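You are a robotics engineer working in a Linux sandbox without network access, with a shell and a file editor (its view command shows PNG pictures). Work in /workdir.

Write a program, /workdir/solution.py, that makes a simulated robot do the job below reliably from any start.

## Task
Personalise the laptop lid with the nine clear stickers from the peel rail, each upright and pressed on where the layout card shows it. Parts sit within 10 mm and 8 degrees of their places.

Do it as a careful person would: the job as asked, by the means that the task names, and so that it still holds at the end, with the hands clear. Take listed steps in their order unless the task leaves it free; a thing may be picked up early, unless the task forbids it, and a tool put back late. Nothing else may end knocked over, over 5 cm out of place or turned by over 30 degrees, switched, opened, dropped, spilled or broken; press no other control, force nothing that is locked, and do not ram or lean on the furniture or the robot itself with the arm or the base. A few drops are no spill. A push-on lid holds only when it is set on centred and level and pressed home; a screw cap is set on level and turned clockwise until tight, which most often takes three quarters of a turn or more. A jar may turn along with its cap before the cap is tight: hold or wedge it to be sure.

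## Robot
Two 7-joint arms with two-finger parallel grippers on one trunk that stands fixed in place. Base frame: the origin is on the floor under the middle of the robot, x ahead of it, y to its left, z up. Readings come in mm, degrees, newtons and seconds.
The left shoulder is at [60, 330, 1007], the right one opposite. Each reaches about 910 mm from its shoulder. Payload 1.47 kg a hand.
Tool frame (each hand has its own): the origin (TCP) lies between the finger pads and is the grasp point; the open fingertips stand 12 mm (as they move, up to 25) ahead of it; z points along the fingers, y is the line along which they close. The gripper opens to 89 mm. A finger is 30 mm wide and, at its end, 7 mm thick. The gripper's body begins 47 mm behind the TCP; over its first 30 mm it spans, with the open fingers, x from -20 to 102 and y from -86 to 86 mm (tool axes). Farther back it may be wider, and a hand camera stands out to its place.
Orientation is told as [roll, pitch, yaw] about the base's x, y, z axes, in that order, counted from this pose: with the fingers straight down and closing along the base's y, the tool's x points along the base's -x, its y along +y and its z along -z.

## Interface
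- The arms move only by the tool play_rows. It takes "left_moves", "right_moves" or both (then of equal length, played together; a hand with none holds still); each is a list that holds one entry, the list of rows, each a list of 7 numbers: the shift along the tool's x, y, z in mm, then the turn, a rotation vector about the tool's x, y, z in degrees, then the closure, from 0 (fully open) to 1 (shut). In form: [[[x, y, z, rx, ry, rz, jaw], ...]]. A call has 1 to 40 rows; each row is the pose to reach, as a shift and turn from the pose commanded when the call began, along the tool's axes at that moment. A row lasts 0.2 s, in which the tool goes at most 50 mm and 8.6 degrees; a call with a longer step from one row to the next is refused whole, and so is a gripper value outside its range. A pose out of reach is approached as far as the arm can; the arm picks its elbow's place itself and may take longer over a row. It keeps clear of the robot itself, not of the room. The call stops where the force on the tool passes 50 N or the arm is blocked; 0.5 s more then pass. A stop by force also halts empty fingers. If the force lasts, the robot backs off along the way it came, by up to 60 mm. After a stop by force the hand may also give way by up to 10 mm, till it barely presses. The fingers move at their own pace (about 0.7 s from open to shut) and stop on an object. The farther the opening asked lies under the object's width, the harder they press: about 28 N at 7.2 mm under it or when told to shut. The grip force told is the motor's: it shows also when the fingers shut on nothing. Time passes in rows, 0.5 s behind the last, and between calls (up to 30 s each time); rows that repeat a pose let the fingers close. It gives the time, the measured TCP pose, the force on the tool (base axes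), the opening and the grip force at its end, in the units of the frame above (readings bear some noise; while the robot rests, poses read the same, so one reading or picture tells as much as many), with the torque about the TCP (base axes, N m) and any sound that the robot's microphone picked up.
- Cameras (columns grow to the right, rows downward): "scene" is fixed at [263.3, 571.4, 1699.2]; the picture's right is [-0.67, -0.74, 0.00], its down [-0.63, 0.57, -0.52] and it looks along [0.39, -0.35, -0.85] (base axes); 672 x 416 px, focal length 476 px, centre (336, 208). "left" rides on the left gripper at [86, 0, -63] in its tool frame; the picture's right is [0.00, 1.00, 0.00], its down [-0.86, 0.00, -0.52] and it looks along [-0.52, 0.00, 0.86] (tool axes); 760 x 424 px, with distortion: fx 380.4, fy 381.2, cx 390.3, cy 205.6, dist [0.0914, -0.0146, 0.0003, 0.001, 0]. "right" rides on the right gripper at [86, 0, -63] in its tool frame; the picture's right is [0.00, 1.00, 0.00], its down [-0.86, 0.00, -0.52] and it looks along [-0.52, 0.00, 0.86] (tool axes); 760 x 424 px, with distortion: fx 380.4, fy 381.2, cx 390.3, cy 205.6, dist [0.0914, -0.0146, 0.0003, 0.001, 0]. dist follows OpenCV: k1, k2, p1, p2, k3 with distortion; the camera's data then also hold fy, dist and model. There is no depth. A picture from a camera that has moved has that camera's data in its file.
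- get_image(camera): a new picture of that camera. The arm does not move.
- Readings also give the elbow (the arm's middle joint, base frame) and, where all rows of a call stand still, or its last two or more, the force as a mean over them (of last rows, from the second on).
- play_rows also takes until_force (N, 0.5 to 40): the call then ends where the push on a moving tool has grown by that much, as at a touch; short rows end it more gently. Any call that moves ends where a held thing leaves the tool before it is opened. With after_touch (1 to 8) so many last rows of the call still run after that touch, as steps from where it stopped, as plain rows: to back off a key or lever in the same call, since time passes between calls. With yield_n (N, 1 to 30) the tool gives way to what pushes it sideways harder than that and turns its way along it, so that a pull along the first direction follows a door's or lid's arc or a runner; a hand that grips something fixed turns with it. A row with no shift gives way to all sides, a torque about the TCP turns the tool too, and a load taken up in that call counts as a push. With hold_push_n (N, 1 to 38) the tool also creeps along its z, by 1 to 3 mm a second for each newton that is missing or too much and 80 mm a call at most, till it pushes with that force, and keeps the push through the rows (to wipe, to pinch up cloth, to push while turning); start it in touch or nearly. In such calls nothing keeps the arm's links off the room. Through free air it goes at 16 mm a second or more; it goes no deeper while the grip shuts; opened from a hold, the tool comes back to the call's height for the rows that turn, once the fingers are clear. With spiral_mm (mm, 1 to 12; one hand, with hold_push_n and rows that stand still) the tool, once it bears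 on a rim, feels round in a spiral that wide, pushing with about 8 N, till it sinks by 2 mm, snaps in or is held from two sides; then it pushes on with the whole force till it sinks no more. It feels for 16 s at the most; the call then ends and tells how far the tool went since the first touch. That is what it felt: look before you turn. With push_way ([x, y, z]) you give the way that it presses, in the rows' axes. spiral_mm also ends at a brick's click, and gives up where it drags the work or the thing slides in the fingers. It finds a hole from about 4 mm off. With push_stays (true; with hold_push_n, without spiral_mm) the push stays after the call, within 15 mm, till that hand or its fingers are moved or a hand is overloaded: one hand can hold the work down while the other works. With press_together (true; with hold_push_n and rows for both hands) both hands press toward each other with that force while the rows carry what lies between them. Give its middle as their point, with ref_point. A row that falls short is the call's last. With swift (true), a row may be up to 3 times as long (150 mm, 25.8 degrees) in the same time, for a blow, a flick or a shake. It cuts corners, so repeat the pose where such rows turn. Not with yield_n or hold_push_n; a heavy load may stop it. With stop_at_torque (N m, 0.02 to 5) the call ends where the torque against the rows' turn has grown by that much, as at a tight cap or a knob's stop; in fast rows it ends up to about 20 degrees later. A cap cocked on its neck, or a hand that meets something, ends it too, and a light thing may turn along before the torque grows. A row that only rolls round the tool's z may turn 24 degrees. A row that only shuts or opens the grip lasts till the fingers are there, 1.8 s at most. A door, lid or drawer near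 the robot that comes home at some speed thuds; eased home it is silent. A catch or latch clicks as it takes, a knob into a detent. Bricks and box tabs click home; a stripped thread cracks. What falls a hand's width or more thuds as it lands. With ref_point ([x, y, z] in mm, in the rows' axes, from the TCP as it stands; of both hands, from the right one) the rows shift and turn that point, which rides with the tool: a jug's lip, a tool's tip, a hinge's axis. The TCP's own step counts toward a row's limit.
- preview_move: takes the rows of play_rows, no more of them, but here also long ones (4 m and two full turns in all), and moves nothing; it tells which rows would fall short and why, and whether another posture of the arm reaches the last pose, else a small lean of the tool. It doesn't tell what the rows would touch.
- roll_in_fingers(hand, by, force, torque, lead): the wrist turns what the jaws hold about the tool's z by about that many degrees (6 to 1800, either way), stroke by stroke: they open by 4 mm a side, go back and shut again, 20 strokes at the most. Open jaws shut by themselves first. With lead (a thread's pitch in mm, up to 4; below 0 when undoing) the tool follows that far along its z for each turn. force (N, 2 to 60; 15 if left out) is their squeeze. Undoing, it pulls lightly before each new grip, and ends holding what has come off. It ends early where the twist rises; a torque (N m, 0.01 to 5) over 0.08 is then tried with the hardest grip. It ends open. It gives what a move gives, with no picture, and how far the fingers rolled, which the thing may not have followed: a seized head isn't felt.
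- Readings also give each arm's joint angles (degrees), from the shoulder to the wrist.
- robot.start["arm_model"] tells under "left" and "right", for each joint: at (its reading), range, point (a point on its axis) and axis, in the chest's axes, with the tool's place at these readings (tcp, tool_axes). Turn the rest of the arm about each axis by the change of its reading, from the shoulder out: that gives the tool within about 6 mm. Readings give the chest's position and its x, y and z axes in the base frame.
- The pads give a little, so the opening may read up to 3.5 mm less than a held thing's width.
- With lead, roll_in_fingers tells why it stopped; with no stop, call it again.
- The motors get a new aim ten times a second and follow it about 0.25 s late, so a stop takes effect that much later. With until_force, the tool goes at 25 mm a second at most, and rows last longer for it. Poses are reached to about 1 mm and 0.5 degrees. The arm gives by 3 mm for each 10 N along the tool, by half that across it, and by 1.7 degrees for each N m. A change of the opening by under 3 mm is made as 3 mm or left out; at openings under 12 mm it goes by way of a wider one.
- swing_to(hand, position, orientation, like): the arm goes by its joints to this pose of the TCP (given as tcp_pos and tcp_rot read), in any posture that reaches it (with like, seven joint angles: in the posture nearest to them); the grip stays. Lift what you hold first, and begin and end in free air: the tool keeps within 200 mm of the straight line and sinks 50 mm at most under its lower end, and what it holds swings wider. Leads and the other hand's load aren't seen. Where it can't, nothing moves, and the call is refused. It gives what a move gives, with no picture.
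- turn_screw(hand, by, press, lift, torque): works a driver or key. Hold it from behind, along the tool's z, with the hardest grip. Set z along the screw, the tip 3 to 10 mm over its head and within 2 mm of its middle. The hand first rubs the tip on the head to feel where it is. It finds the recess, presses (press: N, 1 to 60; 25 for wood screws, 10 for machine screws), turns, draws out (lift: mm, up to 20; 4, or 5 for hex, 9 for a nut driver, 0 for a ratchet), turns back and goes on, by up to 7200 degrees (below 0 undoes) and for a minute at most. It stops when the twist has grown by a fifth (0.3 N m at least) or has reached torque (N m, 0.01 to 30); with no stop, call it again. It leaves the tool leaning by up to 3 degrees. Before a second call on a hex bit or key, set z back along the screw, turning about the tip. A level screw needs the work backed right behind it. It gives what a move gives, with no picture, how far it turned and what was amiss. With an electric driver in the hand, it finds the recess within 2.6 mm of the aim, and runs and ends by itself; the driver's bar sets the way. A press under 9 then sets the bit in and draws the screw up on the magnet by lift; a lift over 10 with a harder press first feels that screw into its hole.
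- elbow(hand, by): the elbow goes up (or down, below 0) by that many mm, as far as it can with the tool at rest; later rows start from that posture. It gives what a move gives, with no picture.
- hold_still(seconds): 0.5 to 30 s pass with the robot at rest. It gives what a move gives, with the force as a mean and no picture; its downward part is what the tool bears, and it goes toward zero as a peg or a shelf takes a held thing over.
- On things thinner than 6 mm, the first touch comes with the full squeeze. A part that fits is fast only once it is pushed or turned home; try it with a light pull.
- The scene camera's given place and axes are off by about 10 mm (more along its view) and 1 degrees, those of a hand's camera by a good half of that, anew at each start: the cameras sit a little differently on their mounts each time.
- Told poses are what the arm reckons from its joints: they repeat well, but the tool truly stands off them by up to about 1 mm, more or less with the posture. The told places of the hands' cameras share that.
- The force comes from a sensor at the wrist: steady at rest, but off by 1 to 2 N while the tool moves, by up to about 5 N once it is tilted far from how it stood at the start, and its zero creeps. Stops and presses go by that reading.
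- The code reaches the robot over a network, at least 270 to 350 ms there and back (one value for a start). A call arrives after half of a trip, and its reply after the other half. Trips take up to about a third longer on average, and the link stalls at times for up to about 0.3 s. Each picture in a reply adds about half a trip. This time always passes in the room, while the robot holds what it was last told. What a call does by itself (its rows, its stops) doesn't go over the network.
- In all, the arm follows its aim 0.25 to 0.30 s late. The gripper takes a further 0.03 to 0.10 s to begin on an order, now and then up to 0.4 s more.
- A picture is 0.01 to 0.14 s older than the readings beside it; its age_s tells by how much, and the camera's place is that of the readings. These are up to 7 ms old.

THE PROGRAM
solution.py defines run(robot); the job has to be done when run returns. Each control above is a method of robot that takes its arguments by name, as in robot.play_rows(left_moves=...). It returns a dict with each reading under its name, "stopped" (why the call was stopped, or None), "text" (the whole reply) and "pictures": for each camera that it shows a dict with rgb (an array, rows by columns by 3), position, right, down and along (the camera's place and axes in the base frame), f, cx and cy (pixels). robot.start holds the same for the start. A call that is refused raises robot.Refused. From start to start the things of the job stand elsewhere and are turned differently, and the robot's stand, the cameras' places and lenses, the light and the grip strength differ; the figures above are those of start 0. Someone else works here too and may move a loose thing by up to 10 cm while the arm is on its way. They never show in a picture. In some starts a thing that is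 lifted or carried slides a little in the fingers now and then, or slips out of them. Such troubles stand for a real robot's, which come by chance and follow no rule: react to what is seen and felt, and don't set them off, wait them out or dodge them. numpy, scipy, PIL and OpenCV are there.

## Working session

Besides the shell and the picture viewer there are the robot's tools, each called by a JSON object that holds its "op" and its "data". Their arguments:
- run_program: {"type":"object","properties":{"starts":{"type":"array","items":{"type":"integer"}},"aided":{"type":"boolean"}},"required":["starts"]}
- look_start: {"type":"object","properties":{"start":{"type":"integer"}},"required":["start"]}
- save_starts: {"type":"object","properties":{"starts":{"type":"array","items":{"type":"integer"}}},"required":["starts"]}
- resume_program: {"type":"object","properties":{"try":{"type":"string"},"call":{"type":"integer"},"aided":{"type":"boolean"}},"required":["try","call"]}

Start 0 reads:
clock: 0.0
left_tcp_pos: [359.6, 155.8, 1098.5]
left_tcp_rot: [0.0, 0.0, 0.0]
left_wrist_force: [0.0, 0.0, 0.0]
left_wrist_torque: [0.0, 0.0, 0.0]
left_width: 88.8
left_gripper_force: 0.0
left_joint angles: [60.9, -28.0, -22.9, 119.4, -10.6, 86.7, -138.9]
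left_elbow: [32.1, 422.9, 1287.9]
right_tcp_pos: [434.6, -159.8, 1058.4]
right_tcp_rot: [0.0, -0.1, -0.1]
right_wrist_force: [0.0, 0.0, 0.0]
right_wrist_torque: [0.0, 0.0, 0.0]
right_width: 88.8
right_gripper_force: 0.0
right_joint angles: [85.5, -23.0, -50.6, 115.2, -17.9, 80.3, -139.6]
right_elbow: [94.0, -417.0, 1289.9]
chest position: [0.1, 0.1, 1007.1]
chest axes: [[1.0, -0.0002, 0.0], [0.0002, 1.0, 0.0], [0.0, 0.0, 1.0]]
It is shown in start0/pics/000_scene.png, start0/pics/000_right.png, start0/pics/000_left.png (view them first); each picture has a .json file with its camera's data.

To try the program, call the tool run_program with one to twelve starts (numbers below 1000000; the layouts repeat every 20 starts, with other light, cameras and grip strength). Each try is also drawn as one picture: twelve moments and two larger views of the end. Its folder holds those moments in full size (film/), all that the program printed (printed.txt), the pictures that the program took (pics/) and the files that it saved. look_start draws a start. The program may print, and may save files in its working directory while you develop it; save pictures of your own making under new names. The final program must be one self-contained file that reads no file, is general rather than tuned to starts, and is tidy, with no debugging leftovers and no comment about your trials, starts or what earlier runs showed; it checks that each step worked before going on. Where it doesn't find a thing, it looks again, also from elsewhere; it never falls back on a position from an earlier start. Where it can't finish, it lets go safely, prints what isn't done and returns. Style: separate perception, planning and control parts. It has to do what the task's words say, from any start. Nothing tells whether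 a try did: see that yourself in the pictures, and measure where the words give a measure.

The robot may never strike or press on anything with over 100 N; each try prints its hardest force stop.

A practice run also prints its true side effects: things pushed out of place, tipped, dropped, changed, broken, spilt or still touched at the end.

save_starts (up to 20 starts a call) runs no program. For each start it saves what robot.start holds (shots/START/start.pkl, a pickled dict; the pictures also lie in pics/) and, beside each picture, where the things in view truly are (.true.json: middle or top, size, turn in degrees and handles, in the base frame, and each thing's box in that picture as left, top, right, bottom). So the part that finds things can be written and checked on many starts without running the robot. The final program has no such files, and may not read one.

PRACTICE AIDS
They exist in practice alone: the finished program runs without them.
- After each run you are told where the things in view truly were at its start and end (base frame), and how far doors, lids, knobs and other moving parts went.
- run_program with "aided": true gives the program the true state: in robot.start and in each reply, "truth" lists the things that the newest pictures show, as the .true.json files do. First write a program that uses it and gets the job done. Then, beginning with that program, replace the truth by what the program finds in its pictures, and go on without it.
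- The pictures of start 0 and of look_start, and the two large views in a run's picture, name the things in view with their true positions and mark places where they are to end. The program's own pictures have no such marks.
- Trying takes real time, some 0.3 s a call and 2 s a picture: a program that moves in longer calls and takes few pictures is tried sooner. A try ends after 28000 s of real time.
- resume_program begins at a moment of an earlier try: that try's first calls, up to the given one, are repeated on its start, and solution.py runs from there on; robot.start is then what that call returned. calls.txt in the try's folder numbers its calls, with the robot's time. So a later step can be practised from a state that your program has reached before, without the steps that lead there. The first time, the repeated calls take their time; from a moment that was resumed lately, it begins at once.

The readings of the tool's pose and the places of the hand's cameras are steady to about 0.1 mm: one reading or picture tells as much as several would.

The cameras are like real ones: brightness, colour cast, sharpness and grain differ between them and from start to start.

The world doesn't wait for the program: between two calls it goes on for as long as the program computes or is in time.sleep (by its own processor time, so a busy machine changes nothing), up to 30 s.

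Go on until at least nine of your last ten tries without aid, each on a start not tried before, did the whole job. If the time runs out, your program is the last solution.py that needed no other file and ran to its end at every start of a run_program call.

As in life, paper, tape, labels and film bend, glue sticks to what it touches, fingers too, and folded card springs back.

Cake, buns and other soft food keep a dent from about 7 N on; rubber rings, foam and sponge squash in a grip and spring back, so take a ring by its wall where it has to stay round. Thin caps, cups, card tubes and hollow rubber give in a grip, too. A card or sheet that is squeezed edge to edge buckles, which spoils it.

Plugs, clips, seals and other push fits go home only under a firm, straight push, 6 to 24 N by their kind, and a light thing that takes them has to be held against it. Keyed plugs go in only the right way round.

```bash
cd /workdir; ls -laR . | head -50; cat start0/pics/*.json; nproc; free -g; python3 -c "import cv2, scipy, numpy, sys; print(cv2.__version__, scipy.__version__, numpy.__version__, sys.version)"
```

```text
.:
total 16
drwxr-xr-x  4 agent agent 4096 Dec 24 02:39 .
drwxr-xr-x 22 root  root  4096 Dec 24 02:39 ..
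drwxr-xr-x  2 agent agent 4096 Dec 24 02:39 pics
drwxr-xr-x  3 agent agent 4096 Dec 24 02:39 start0

./pics:
total 8
drwxr-xr-x 2 agent agent 4096 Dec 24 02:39 .
drwxr-xr-x 4 agent agent 4096 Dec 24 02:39 ..

./start0:
total 12
drwxr-xr-x 3 agent agent 4096 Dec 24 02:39 .
drwxr-xr-x 4 agent agent 4096 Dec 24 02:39 ..
drwxr-xr-x 2 agent agent 4096 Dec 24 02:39 pics

./start0/pics:
total 1236
drwxr-xr-x 2 agent agent   4096 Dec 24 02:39 .
drwxr-xr-x 3 agent agent   4096 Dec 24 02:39 ..
-rw-r--r-- 1 agent agent    272 Jan  1  1970 000_left.json
-rw-r--r-- 1 agent agent 330815 Jan  1  1970 000_left.png
-rw-r--r-- 1 agent agent    273 Jan  1  1970 000_right.json
-rw-r--r-- 1 agent agent 470036 Jan  1  1970 000_right.png
-rw-r--r-- 1 agent agent    197 Jan  1  1970 000_scene.json
-rw-r--r-- 1 agent agent 440914 Jan  1  1970 000_scene.png
{"position": [273.0, 155.5, 1161.2], "right": [0.0018, 1.0, -0.0012], "down": [0.8553, -0.0009, 0.5182], "along": [0.5182, -0.0019, -0.8553], "f": 380.4, "cx": 390.3, "cy": 205.6, "fy": 381.2, "dist": [0.0914, -0.0146, 0.0003, 0.001, 0], "model": "radial", "age_s": 0.035}{"position": [348.3, -159.0, 1121.5], "right": [0.0029, 1.0, -0.0008], "down": [0.8551, -0.0021, 0.5185], "along": [0.5185, -0.0021, -0.8551], "f": 380.4, "cx": 390.3, "cy": 205.6, "fy": 381.2, "dist": [0.0914, -0.0146, 0.0003, 0.001, 0], "model": "radial", "age_s": 0.013}{"position": [263.3, 571.4, 1699.2], "right": [-0.6678, -0.7444, 0.0], "down": [-0.6338, 0.5685, -0.5245], "along": [0.3904, -0.3502, -0.8514], "f": 475.6, "cx": 336.0, "cy": 208.0, "age_s": 0.032}2
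               total        used        free      shared  buff/cache   available
Mem:               3           0           3           0           0           3
Swap:              0           0           0
4.12.0 1.16.1 2.3.5 3.13.15 (main, Aug  5 2026, 12:25:43) [GCC 15.3.0]
```

View /workdir/start0/pics/000_scene.png

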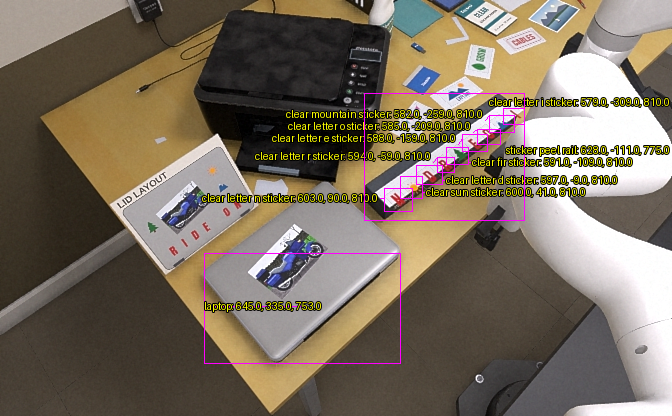

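View /workdir/start0/pics/000_right.png

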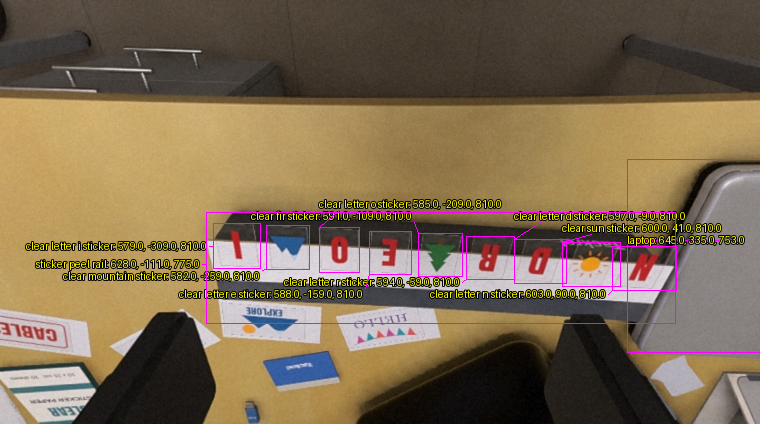

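View /workdir/start0/pics/000_left.png

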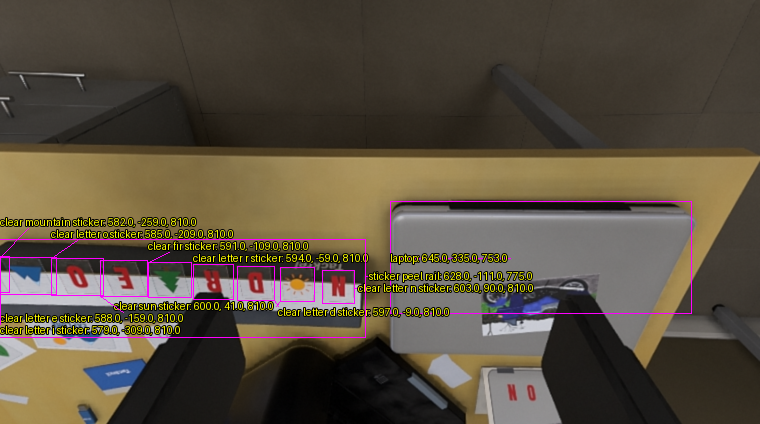

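{"op": "save_starts", "data": {"starts": [0,1,2,3,4,5,6,7,8,9,10,11,12,13,14,15,16,17,18,19]}}

```text
shots/0: start.pkl, pics/000_scene.true.json, pics/000_right.true.json, pics/000_left.true.json
shots/1: start.pkl, pics/000_scene.true.json, pics/000_right.true.json, pics/000_left.true.json
shots/2: start.pkl, pics/000_scene.true.json, pics/000_right.true.json, pics/000_left.true.json
shots/3: start.pkl, pics/000_scene.true.json, pics/000_right.true.json, pics/000_left.true.json
shots/4: start.pkl, pics/000_scene.true.json, pics/000_right.true.json, pics/000_left.true.json
shots/5: start.pkl, pics/000_scene.true.json, pics/000_right.true.json, pics/000_left.true.json
shots/6: start.pkl, pics/000_scene.true.json, pics/000_right.true.json, pics/000_left.true.json
shots/7: start.pkl, pics/000_scene.true.json, pics/000_right.true.json, pics/000_left.true.json
shots/8: start.pkl, pics/000_scene.true.json, pics/000_right.true.json, pics/000_left.true.json
shots/9: start.pkl, pics/000_scene.true.json, pics/000_right.true.json, pics/000_left.true.json
shots/10: start.pkl, pics/000_scene.true.json, pics/000_right.true.json, pics/000_left.true.json
shots/11: start.pkl, pics/000_scene.true.json, pics/000_right.true.json, pics/000_left.true.json
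shots/12: start.pkl, pics/000_scene.true.json, pics/000_right.true.json, pics/000_left.true.json
shots/13: start.pkl, pics/000_scene.true.json, pics/000_right.true.json, pics/000_left.true.json
shots/14: start.pkl, pics/000_scene.true.json, pics/000_right.true.json, pics/000_left.true.json
shots/15: start.pkl, pics/000_scene.true.json, pics/000_right.true.json, pics/000_left.true.json
shots/16: start.pkl, pics/000_scene.true.json, pics/000_right.true.json, pics/000_left.true.json
shots/17: start.pkl, pics/000_scene.true.json, pics/000_right.true.json, pics/000_left.true.json
shots/18: start.pkl, pics/000_scene.true.json, pics/000_right.true.json, pics/000_left.true.json
shots/19: start.pkl, pics/000_scene.true.json, pics/000_right.true.json, pics/000_left.true.json
```

```bash
cd /workdir; ls shots/0 shots/0/pics; cat shots/0/pics/000_scene.true.json; python3 -c "
import pickle
s=pickle.load(open('shots/0/start.pkl','rb'))
for k,v in s.items():
    if k=='pictures':
        for c,p in v.items():
            print(c,{a:(b if a!='rgb' else b.shape) for a,b in p.items()})
    else: print(k,v)
"
```

```text
shots/0:
pics
start.pkl

shots/0/pics:
000_left.json
000_left.png
000_left.true.json
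000_right.json
000_right.png
000_right.true.json
000_scene.json
000_scene.png
000_scene.true.json
{"time_s": 0.0, "things": [{"name": "laptop", "centre": [645.0, 335.0, 753.0], "size": [358.0, 258.0, 26.0], "yaw": 90.0, "tilt": 0, "foot_top_z": [740.0, 765.0], "box": [204, 253, 400, 363]}, {"name": "clear letter n sticker", "centre": [603.0, 90.0, 810.0], "size": [38.0, 52.0, 0.0], "yaw": -93.0, "tilt": 0, "foot_top_z": [810.0, 810.0], "box": [384, 188, 412, 211]}, {"name": "clear sun sticker", "centre": [600.0, 41.0, 810.0], "size": [38.0, 52.0, 0.0], "yaw": -93.0, "tilt": 0, "foot_top_z": [810.0, 810.0], "box": [400, 176, 422, 198]}, {"name": "clear letter d sticker", "centre": [597.0, -9.0, 810.0], "size": [38.0, 52.0, 0.0], "yaw": -93.0, "tilt": 0, "foot_top_z": [810.0, 810.0], "box": [416, 165, 442, 184]}, {"name": "clear letter r sticker", "centre": [594.0, -59.0, 810.0], "size": [38.0, 52.0, 0.0], "yaw": -93.0, "tilt": 0, "foot_top_z": [810.0, 810.0], "box": [437, 157, 454, 172]}, {"name": "clear fir sticker", "centre": [591.0, -109.0, 810.0], "size": [38.0, 52.0, 0.0], "yaw": -93.0, "tilt": 0, "foot_top_z": [810.0, 810.0], "box": [446, 147, 468, 164]}, {"name": "clear letter e sticker", "centre": [588.0, -159.0, 810.0], "size": [38.0, 52.0, 0.0], "yaw": -93.0, "tilt": 0, "foot_top_z": [810.0, 810.0], "box": [462, 134, 487, 151]}, {"name": "clear letter o sticker", "centre": [585.0, -209.0, 810.0], "size": [38.0, 52.0, 0.0], "yaw": -93.0, "tilt": 0, "foot_top_z": [810.0, 810.0], "box": [477, 129, 500, 144]}, {"name": "clear mountain sticker", "centre": [582.0, -259.0, 810.0], "size": [38.0, 52.0, 0.0], "yaw": -93.0, "tilt": 0, "foot_top_z": [810.0, 810.0], "box": [489, 115, 514, 132]}, {"name": "clear letter i sticker", "centre": [579.0, -309.0, 810.0], "size": [38.0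, 52.0, 0.0], "yaw": -93.0, "tilt": 0, "foot_top_z": [810.0, 810.0], "box": [503, 108, 524, 124]}, {"name": "sticker peel rail", "centre": [628.0, -111.0, 775.0], "size": [460.0, 83.0, 70.0], "yaw": -93.0, "tilt": 0, "foot_top_z": [740.0, 810.0], "box": [364, 93, 524, 220]}]}stopped None
text clock: 0.0
left_tcp_pos: [359.6, 155.8, 1098.5]
left_tcp_rot: [0.0, 0.0, 0.0]
left_wrist_force: [0.0, 0.0, 0.0]
left_wrist_torque: [0.0, 0.0, 0.0]
left_width: 88.8
left_gripper_force: 0.0
left_joint angles: [60.9, -28.0, -22.9, 119.4, -10.6, 86.7, -138.9]
left_elbow: [32.1, 422.9, 1287.9]
right_tcp_pos: [434.6, -159.8, 1058.4]
right_tcp_rot: [0.0, -0.1, -0.1]
right_wrist_force: [0.0, 0.0, 0.0]
right_wrist_torque: [0.0, 0.0, 0.0]
right_width: 88.8
right_gripper_force: 0.0
right_joint angles: [85.5, -23.0, -50.6, 115.2, -17.9, 80.3, -139.6]
right_elbow: [94.0, -417.0, 1289.9]
chest position: [0.1, 0.1, 1007.1]
chest axes: [[1.0, -0.0002, 0.0], [0.0002, 1.0, 0.0], [0.0, 0.0, 1.0]]
clock 0.0
left_tcp_pos [359.6, 155.8, 1098.5]
left_tcp_rot [0.0, 0.0, 0.0]
left_wrist_force [0.0, 0.0, 0.0]
left_wrist_torque [0.0, 0.0, 0.0]
left_width 88.8
left_gripper_force 0.0
left_joint angles [60.9, -28.0, -22.9, 119.4, -10.6, 86.7, -138.9]
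left_elbow [32.1, 422.9, 1287.9]
right_tcp_pos [434.6, -159.8, 1058.4]
right_tcp_rot [0.0, -0.1, -0.1]
right_wrist_force [0.0, 0.0, 0.0]
right_wrist_torque [0.0, 0.0, 0.0]
right_width 88.8
right_gripper_force 0.0
right_joint angles [85.5, -23.0, -50.6, 115.2, -17.9, 80.3, -139.6]
right_elbow [94.0, -417.0, 1289.9]
chest position [0.1, 0.1, 1007.1]
chest axes [[1.0, -0.0002, 0.0], [0.0002, 1.0, 0.0], [0.0, 0.0, 1.0]]
scene {'position': array([ 263.3,  571.4, 1699.2]), 'right': array([-0.6678, -0.7444,  0.    ]), 'down': array([-0.6338,  0.5685, -0.5245]), 'along': array([ 0.3904, -0.3502, -0.8514]), 'f': 475.6, 'cx': 336.0, 'cy': 208.0, 'age_s': 0.032, 'rgb': (416, 672, 3)}
right {'position': array([ 348.3, -159. , 1121.5]), 'right': array([ 2.9e-03,  1.0e+00, -8.0e-04]), 'down': array([ 0.8551, -0.0021,  0.5185]), 'along': array([ 0.5185, -0.0021, -0.8551]), 'f': 380.4, 'cx': 390.3, 'cy': 205.6, 'fy': 381.2, 'dist': array([ 0.0914, -0.0146,  0.0003,  0.001 ,  0.    ]), 'model': 'radial', 'age_s': 0.013, 'rgb': (424, 760, 3)}
left {'position': array([ 273. ,  155.5, 1161.2]), 'right': array([ 0.0018,  1.    , -0.0012]), 'down': array([ 0.8553, -0.0009,  0.5182]), 'along': array([ 0.5182, -0.0019, -0.8553]), 'f': 380.4, 'cx': 390.3, 'cy': 205.6, 'fy': 381.2, 'dist': array([ 0.0914, -0.0146,  0.0003,  0.001 ,  0.    ]), 'model': 'radial', 'age_s': 0.035, 'rgb': (424, 760, 3)}
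arm_model {'left': {'at': [60.92, -27.98, -22.89, 119.4, -10.55, 86.69, -138.95], 'range': [[-175.0, 175.0], [-116.0, 118.0], [-175.0, 175.0], [-3.0, 181.0], [-175.0, 175.0], [-95.0, 178.0], [-175.0, 175.0]], 'point': [[60.0, 330.0, 0.0], [60.0, 330.0, 0.0], [-6.8, 450.1, 258.8], [31.8, 422.7, 281.4], [302.2, 205.9, 338.0], [302.2, 205.9, 338.0], [359.5, 155.9, 241.1]], 'axis': [[0.0, 0.0, -1.0], [0.8739, 0.4861, 0.0], [0.228, -0.4099, -0.8831], [0.6381, 0.748, -0.1825], [-0.7527, 0.6559, 0.057], [0.657, 0.7539, 0.0003], [-0.0008, 0.0003, 1.0]], 'slides': [False, False, False, False, False, False, False], 'tcp': [359.7, 155.9, 91.3], 'tool_axes': [[-1.0, 0.0003, -0.0008], [0.0003, 1.0, -0.0003], [0.0008, -0.0003, -1.0]]}, 'right': {'at': [85.47, -23.04, -50.63, 115.18, -17.92, 80.34, -139.65], 'range': [[-175.0, 175.0], [-116.0, 118.0], [-175.0, 175.0], [-3.0, 181.0], [-175.0, 175.0], [-95.0, 178.0], [-175.0, 175.0]], 'point': [[60.0, -330.0, 0.0], [60.0, -330.0, 0.0], [50.9, -444.3, 269.6], [93.8, -417.0, 282.7], [376.3, -208.9, 298.2], [376.3, -208.9, 298.2], [434.4, -159.8, 201.3]], 'axis': [[0.0, 0.0, 1.0], [-0.9969, 0.0791, 0.0], [-0.0309, -0.3901, 0.9202], [-0.576, 0.7594, 0.3026], [0.7524, 0.6372, -0.1669], [-0.6464, 0.763, -0.0008], [0.0012, -0.0001, -1.0]], 'slides': [False, False, False, False, False, False, False], 'tcp': [434.6, -159.8, 51.5], 'tool_axes': [[-1.0, 0.0014, -0.0012], [0.0014, 1.0, -0.0001], [0.0012, -0.0001, -1.0]]}}
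```

```bash
cd /workdir; mkdir -p viz; python3 -c "
import pickle,cv2,numpy as np
ims=[]
for i in range(20):
    s=pickle.load(open(f'shots/{i}/start.pkl','rb'))
    im=s['pictures']['scene']['rgb'][:,:,::-1].copy()
    cv2.putText(im,str(i),(5,25),0,0.8,(0,255,255),2)
    ims.append(im)
for k in range(0,20,6):
    x=ims[k:k+6]
    while len(x)<6: x.append(np.zeros_like(ims[0]))
    cv2.imwrite(f'viz/scene{k}.png',np.vstack([np.hstack(x[j:j+2]) for j in (0,2,4)]))
"
```

```text
(no output)
```

View /workdir/viz/scene0.png

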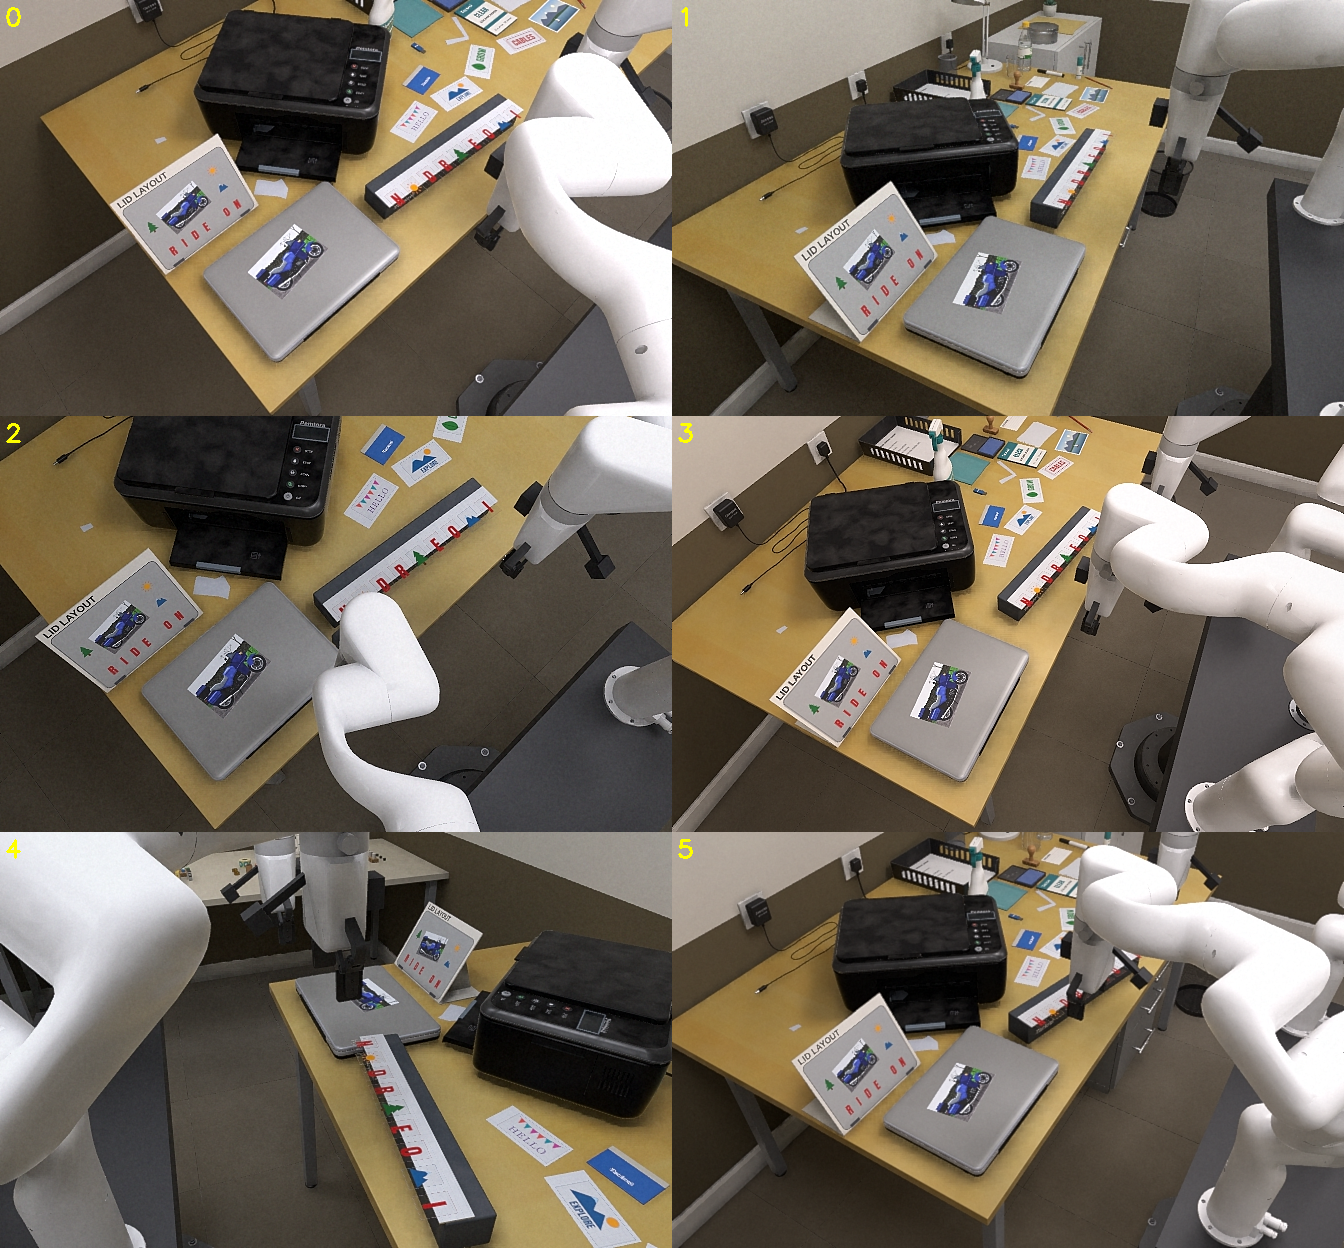

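View /workdir/viz/scene6.png

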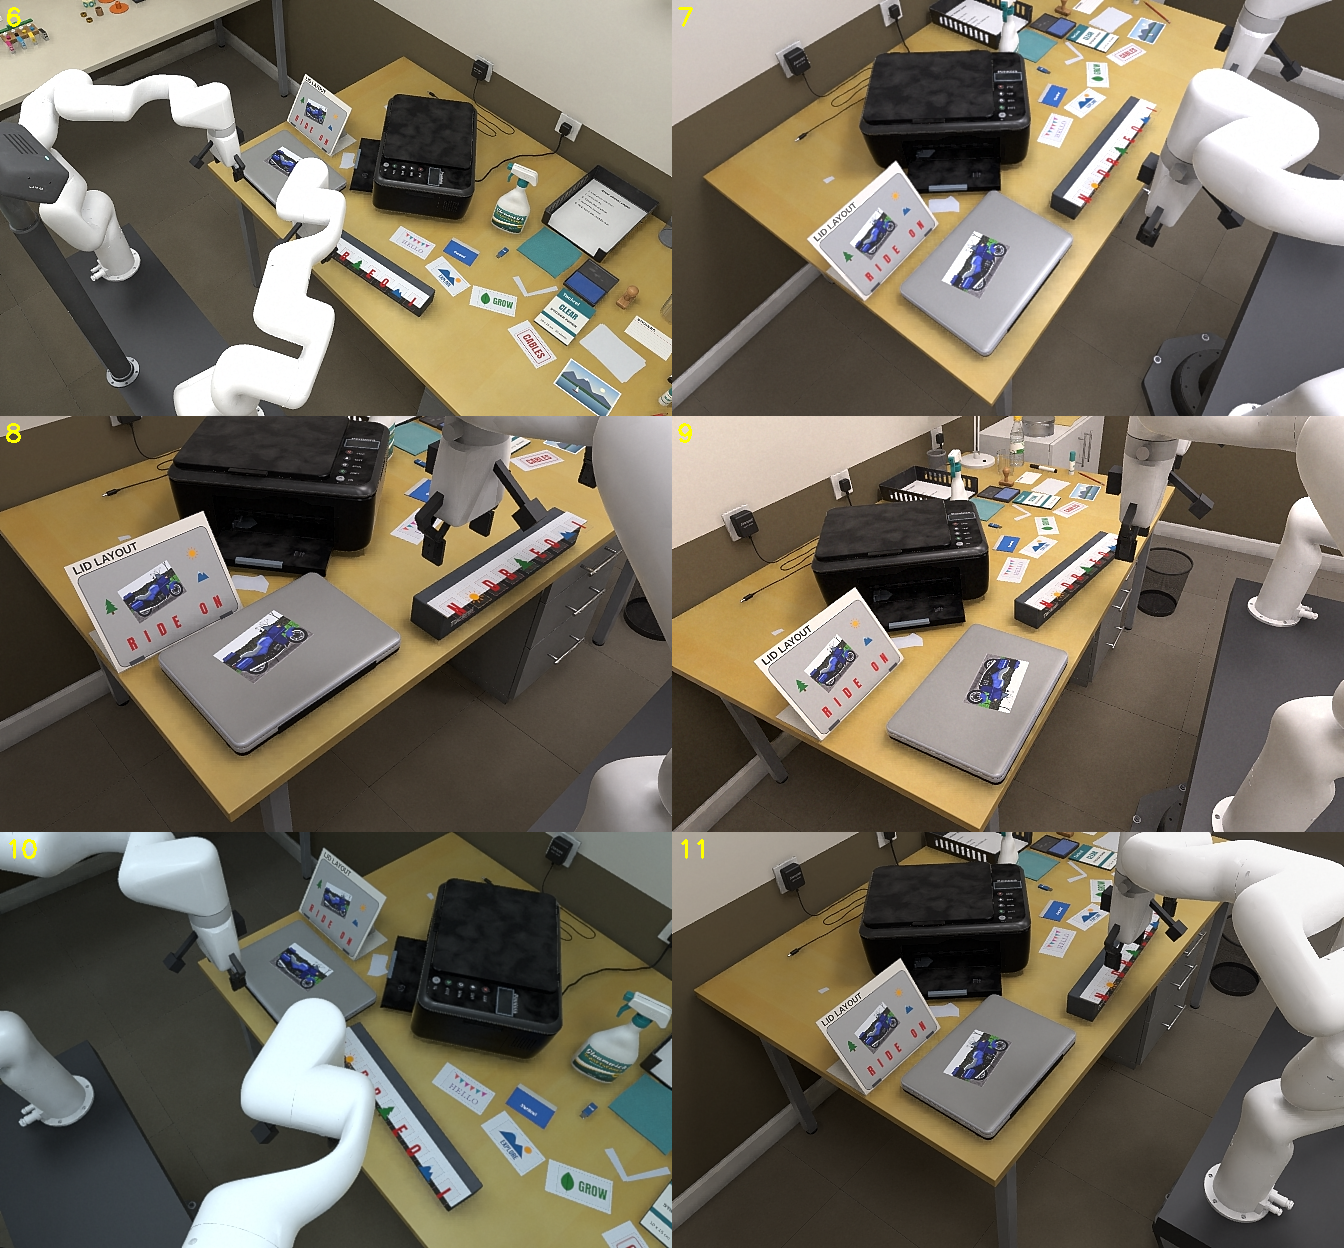

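View /workdir/viz/scene12.png

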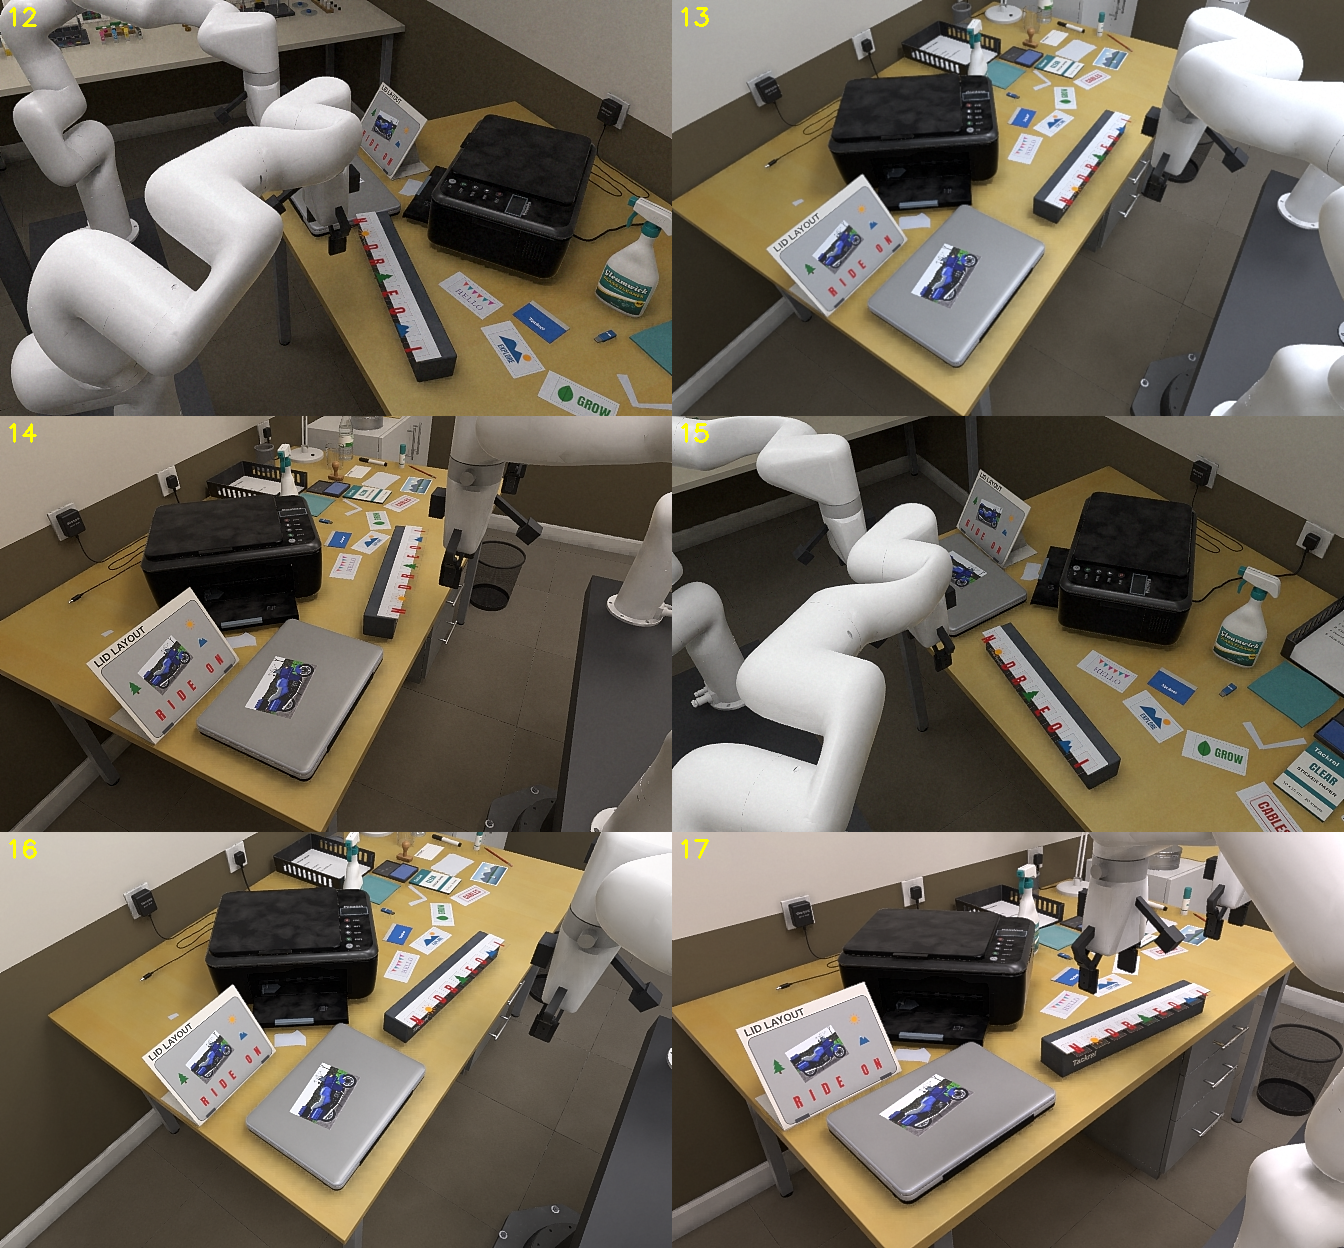

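```bash
cd /workdir; python3 -c "
import json,pickle
for i in range(20):
    s=pickle.load(open(f'shots/{i}/start.pkl','rb'))
    T={}
    for c in ['scene','left','right']:
        for t in json.load(open(f'shots/{i}/pics/000_{c}.true.json'))['things']: T[t['name']]=t
    print(i, 'L',s['left_tcp_pos'],'R',s['right_tcp_pos'],'scene',s['pictures']['scene']['position'], 'chest', s['chest position'])
    for n in ['laptop','sticker peel rail']:
        t=T[n];print('   ',n,t['centre'],t['size'],t['yaw'],t['foot_top_z'])
    st=[(n,t) for n,t in T.items() if n not in ['laptop','sticker peel rail']]
    st.sort(key=lambda a:-a[1]['centre'][1])
    print('   ',[n.replace('clear ','').replace(' sticker','').replace('letter ','') for n,t in st], set(tuple(t['size']) for n,t in st), set(t['yaw'] for n,t in st), st[0][1]['centre'], st[-1][1]['centre'])
"
```

```text
0 L [359.6, 155.8, 1098.5] R [434.6, -159.8, 1058.4] scene [ 263.3  571.4 1699.2] chest [0.1, 0.1, 1007.1]
    laptop [645.0, 335.0, 753.0] [358.0, 258.0, 26.0] 90.0 [740.0, 765.0]
    sticker peel rail [628.0, -111.0, 775.0] [460.0, 83.0, 70.0] -93.0 [740.0, 810.0]
    ['n', 'sun', 'd', 'r', 'fir', 'e', 'o', 'mountain', 'i'] {(38.0, 52.0, 0.0)} {-93.0} [603.0, 90.0, 810.0] [579.0, -309.0, 810.0]
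1 L [432.3, 166.6, 1035.7] R [413.4, -208.4, 1080.1] scene [ 422.6  840.2 1415.8] chest [-0.0, -0.0, 1006.9]
    laptop [695.0, 285.0, 753.0] [358.0, 258.0, 26.0] 90.0 [740.0, 765.0]
    sticker peel rail [693.0, -179.0, 775.0] [460.0, 83.0, 70.0] -90.0 [740.0, 810.0]Traceback (most recent call last):
  File "<string>", line 13, in <module>
    print('   ',[n.replace('clear ','').replace(' sticker','').replace('letter ','') for n,t in st], set(tuple(t['size']) for n,t in st), set(t['yaw'] for n,t in st), st[0][1]['centre'], st[-1][1]['centre'])
                                                                                                     ~~~^^^^^^^^^^^^^^^^^^^^^^^^^^^^^^^^
  File "<string>", line 13, in <genexpr>
    print('   ',[n.replace('clear ','').replace(' sticker','').replace('letter ','') for n,t in st], set(tuple(t['size']) for n,t in st), set(t['yaw'] for n,t in st), st[0][1]['centre'], st[-1][1]['centre'])
                                                                                                               ~^^^^^^^^
KeyError: 'size'
```

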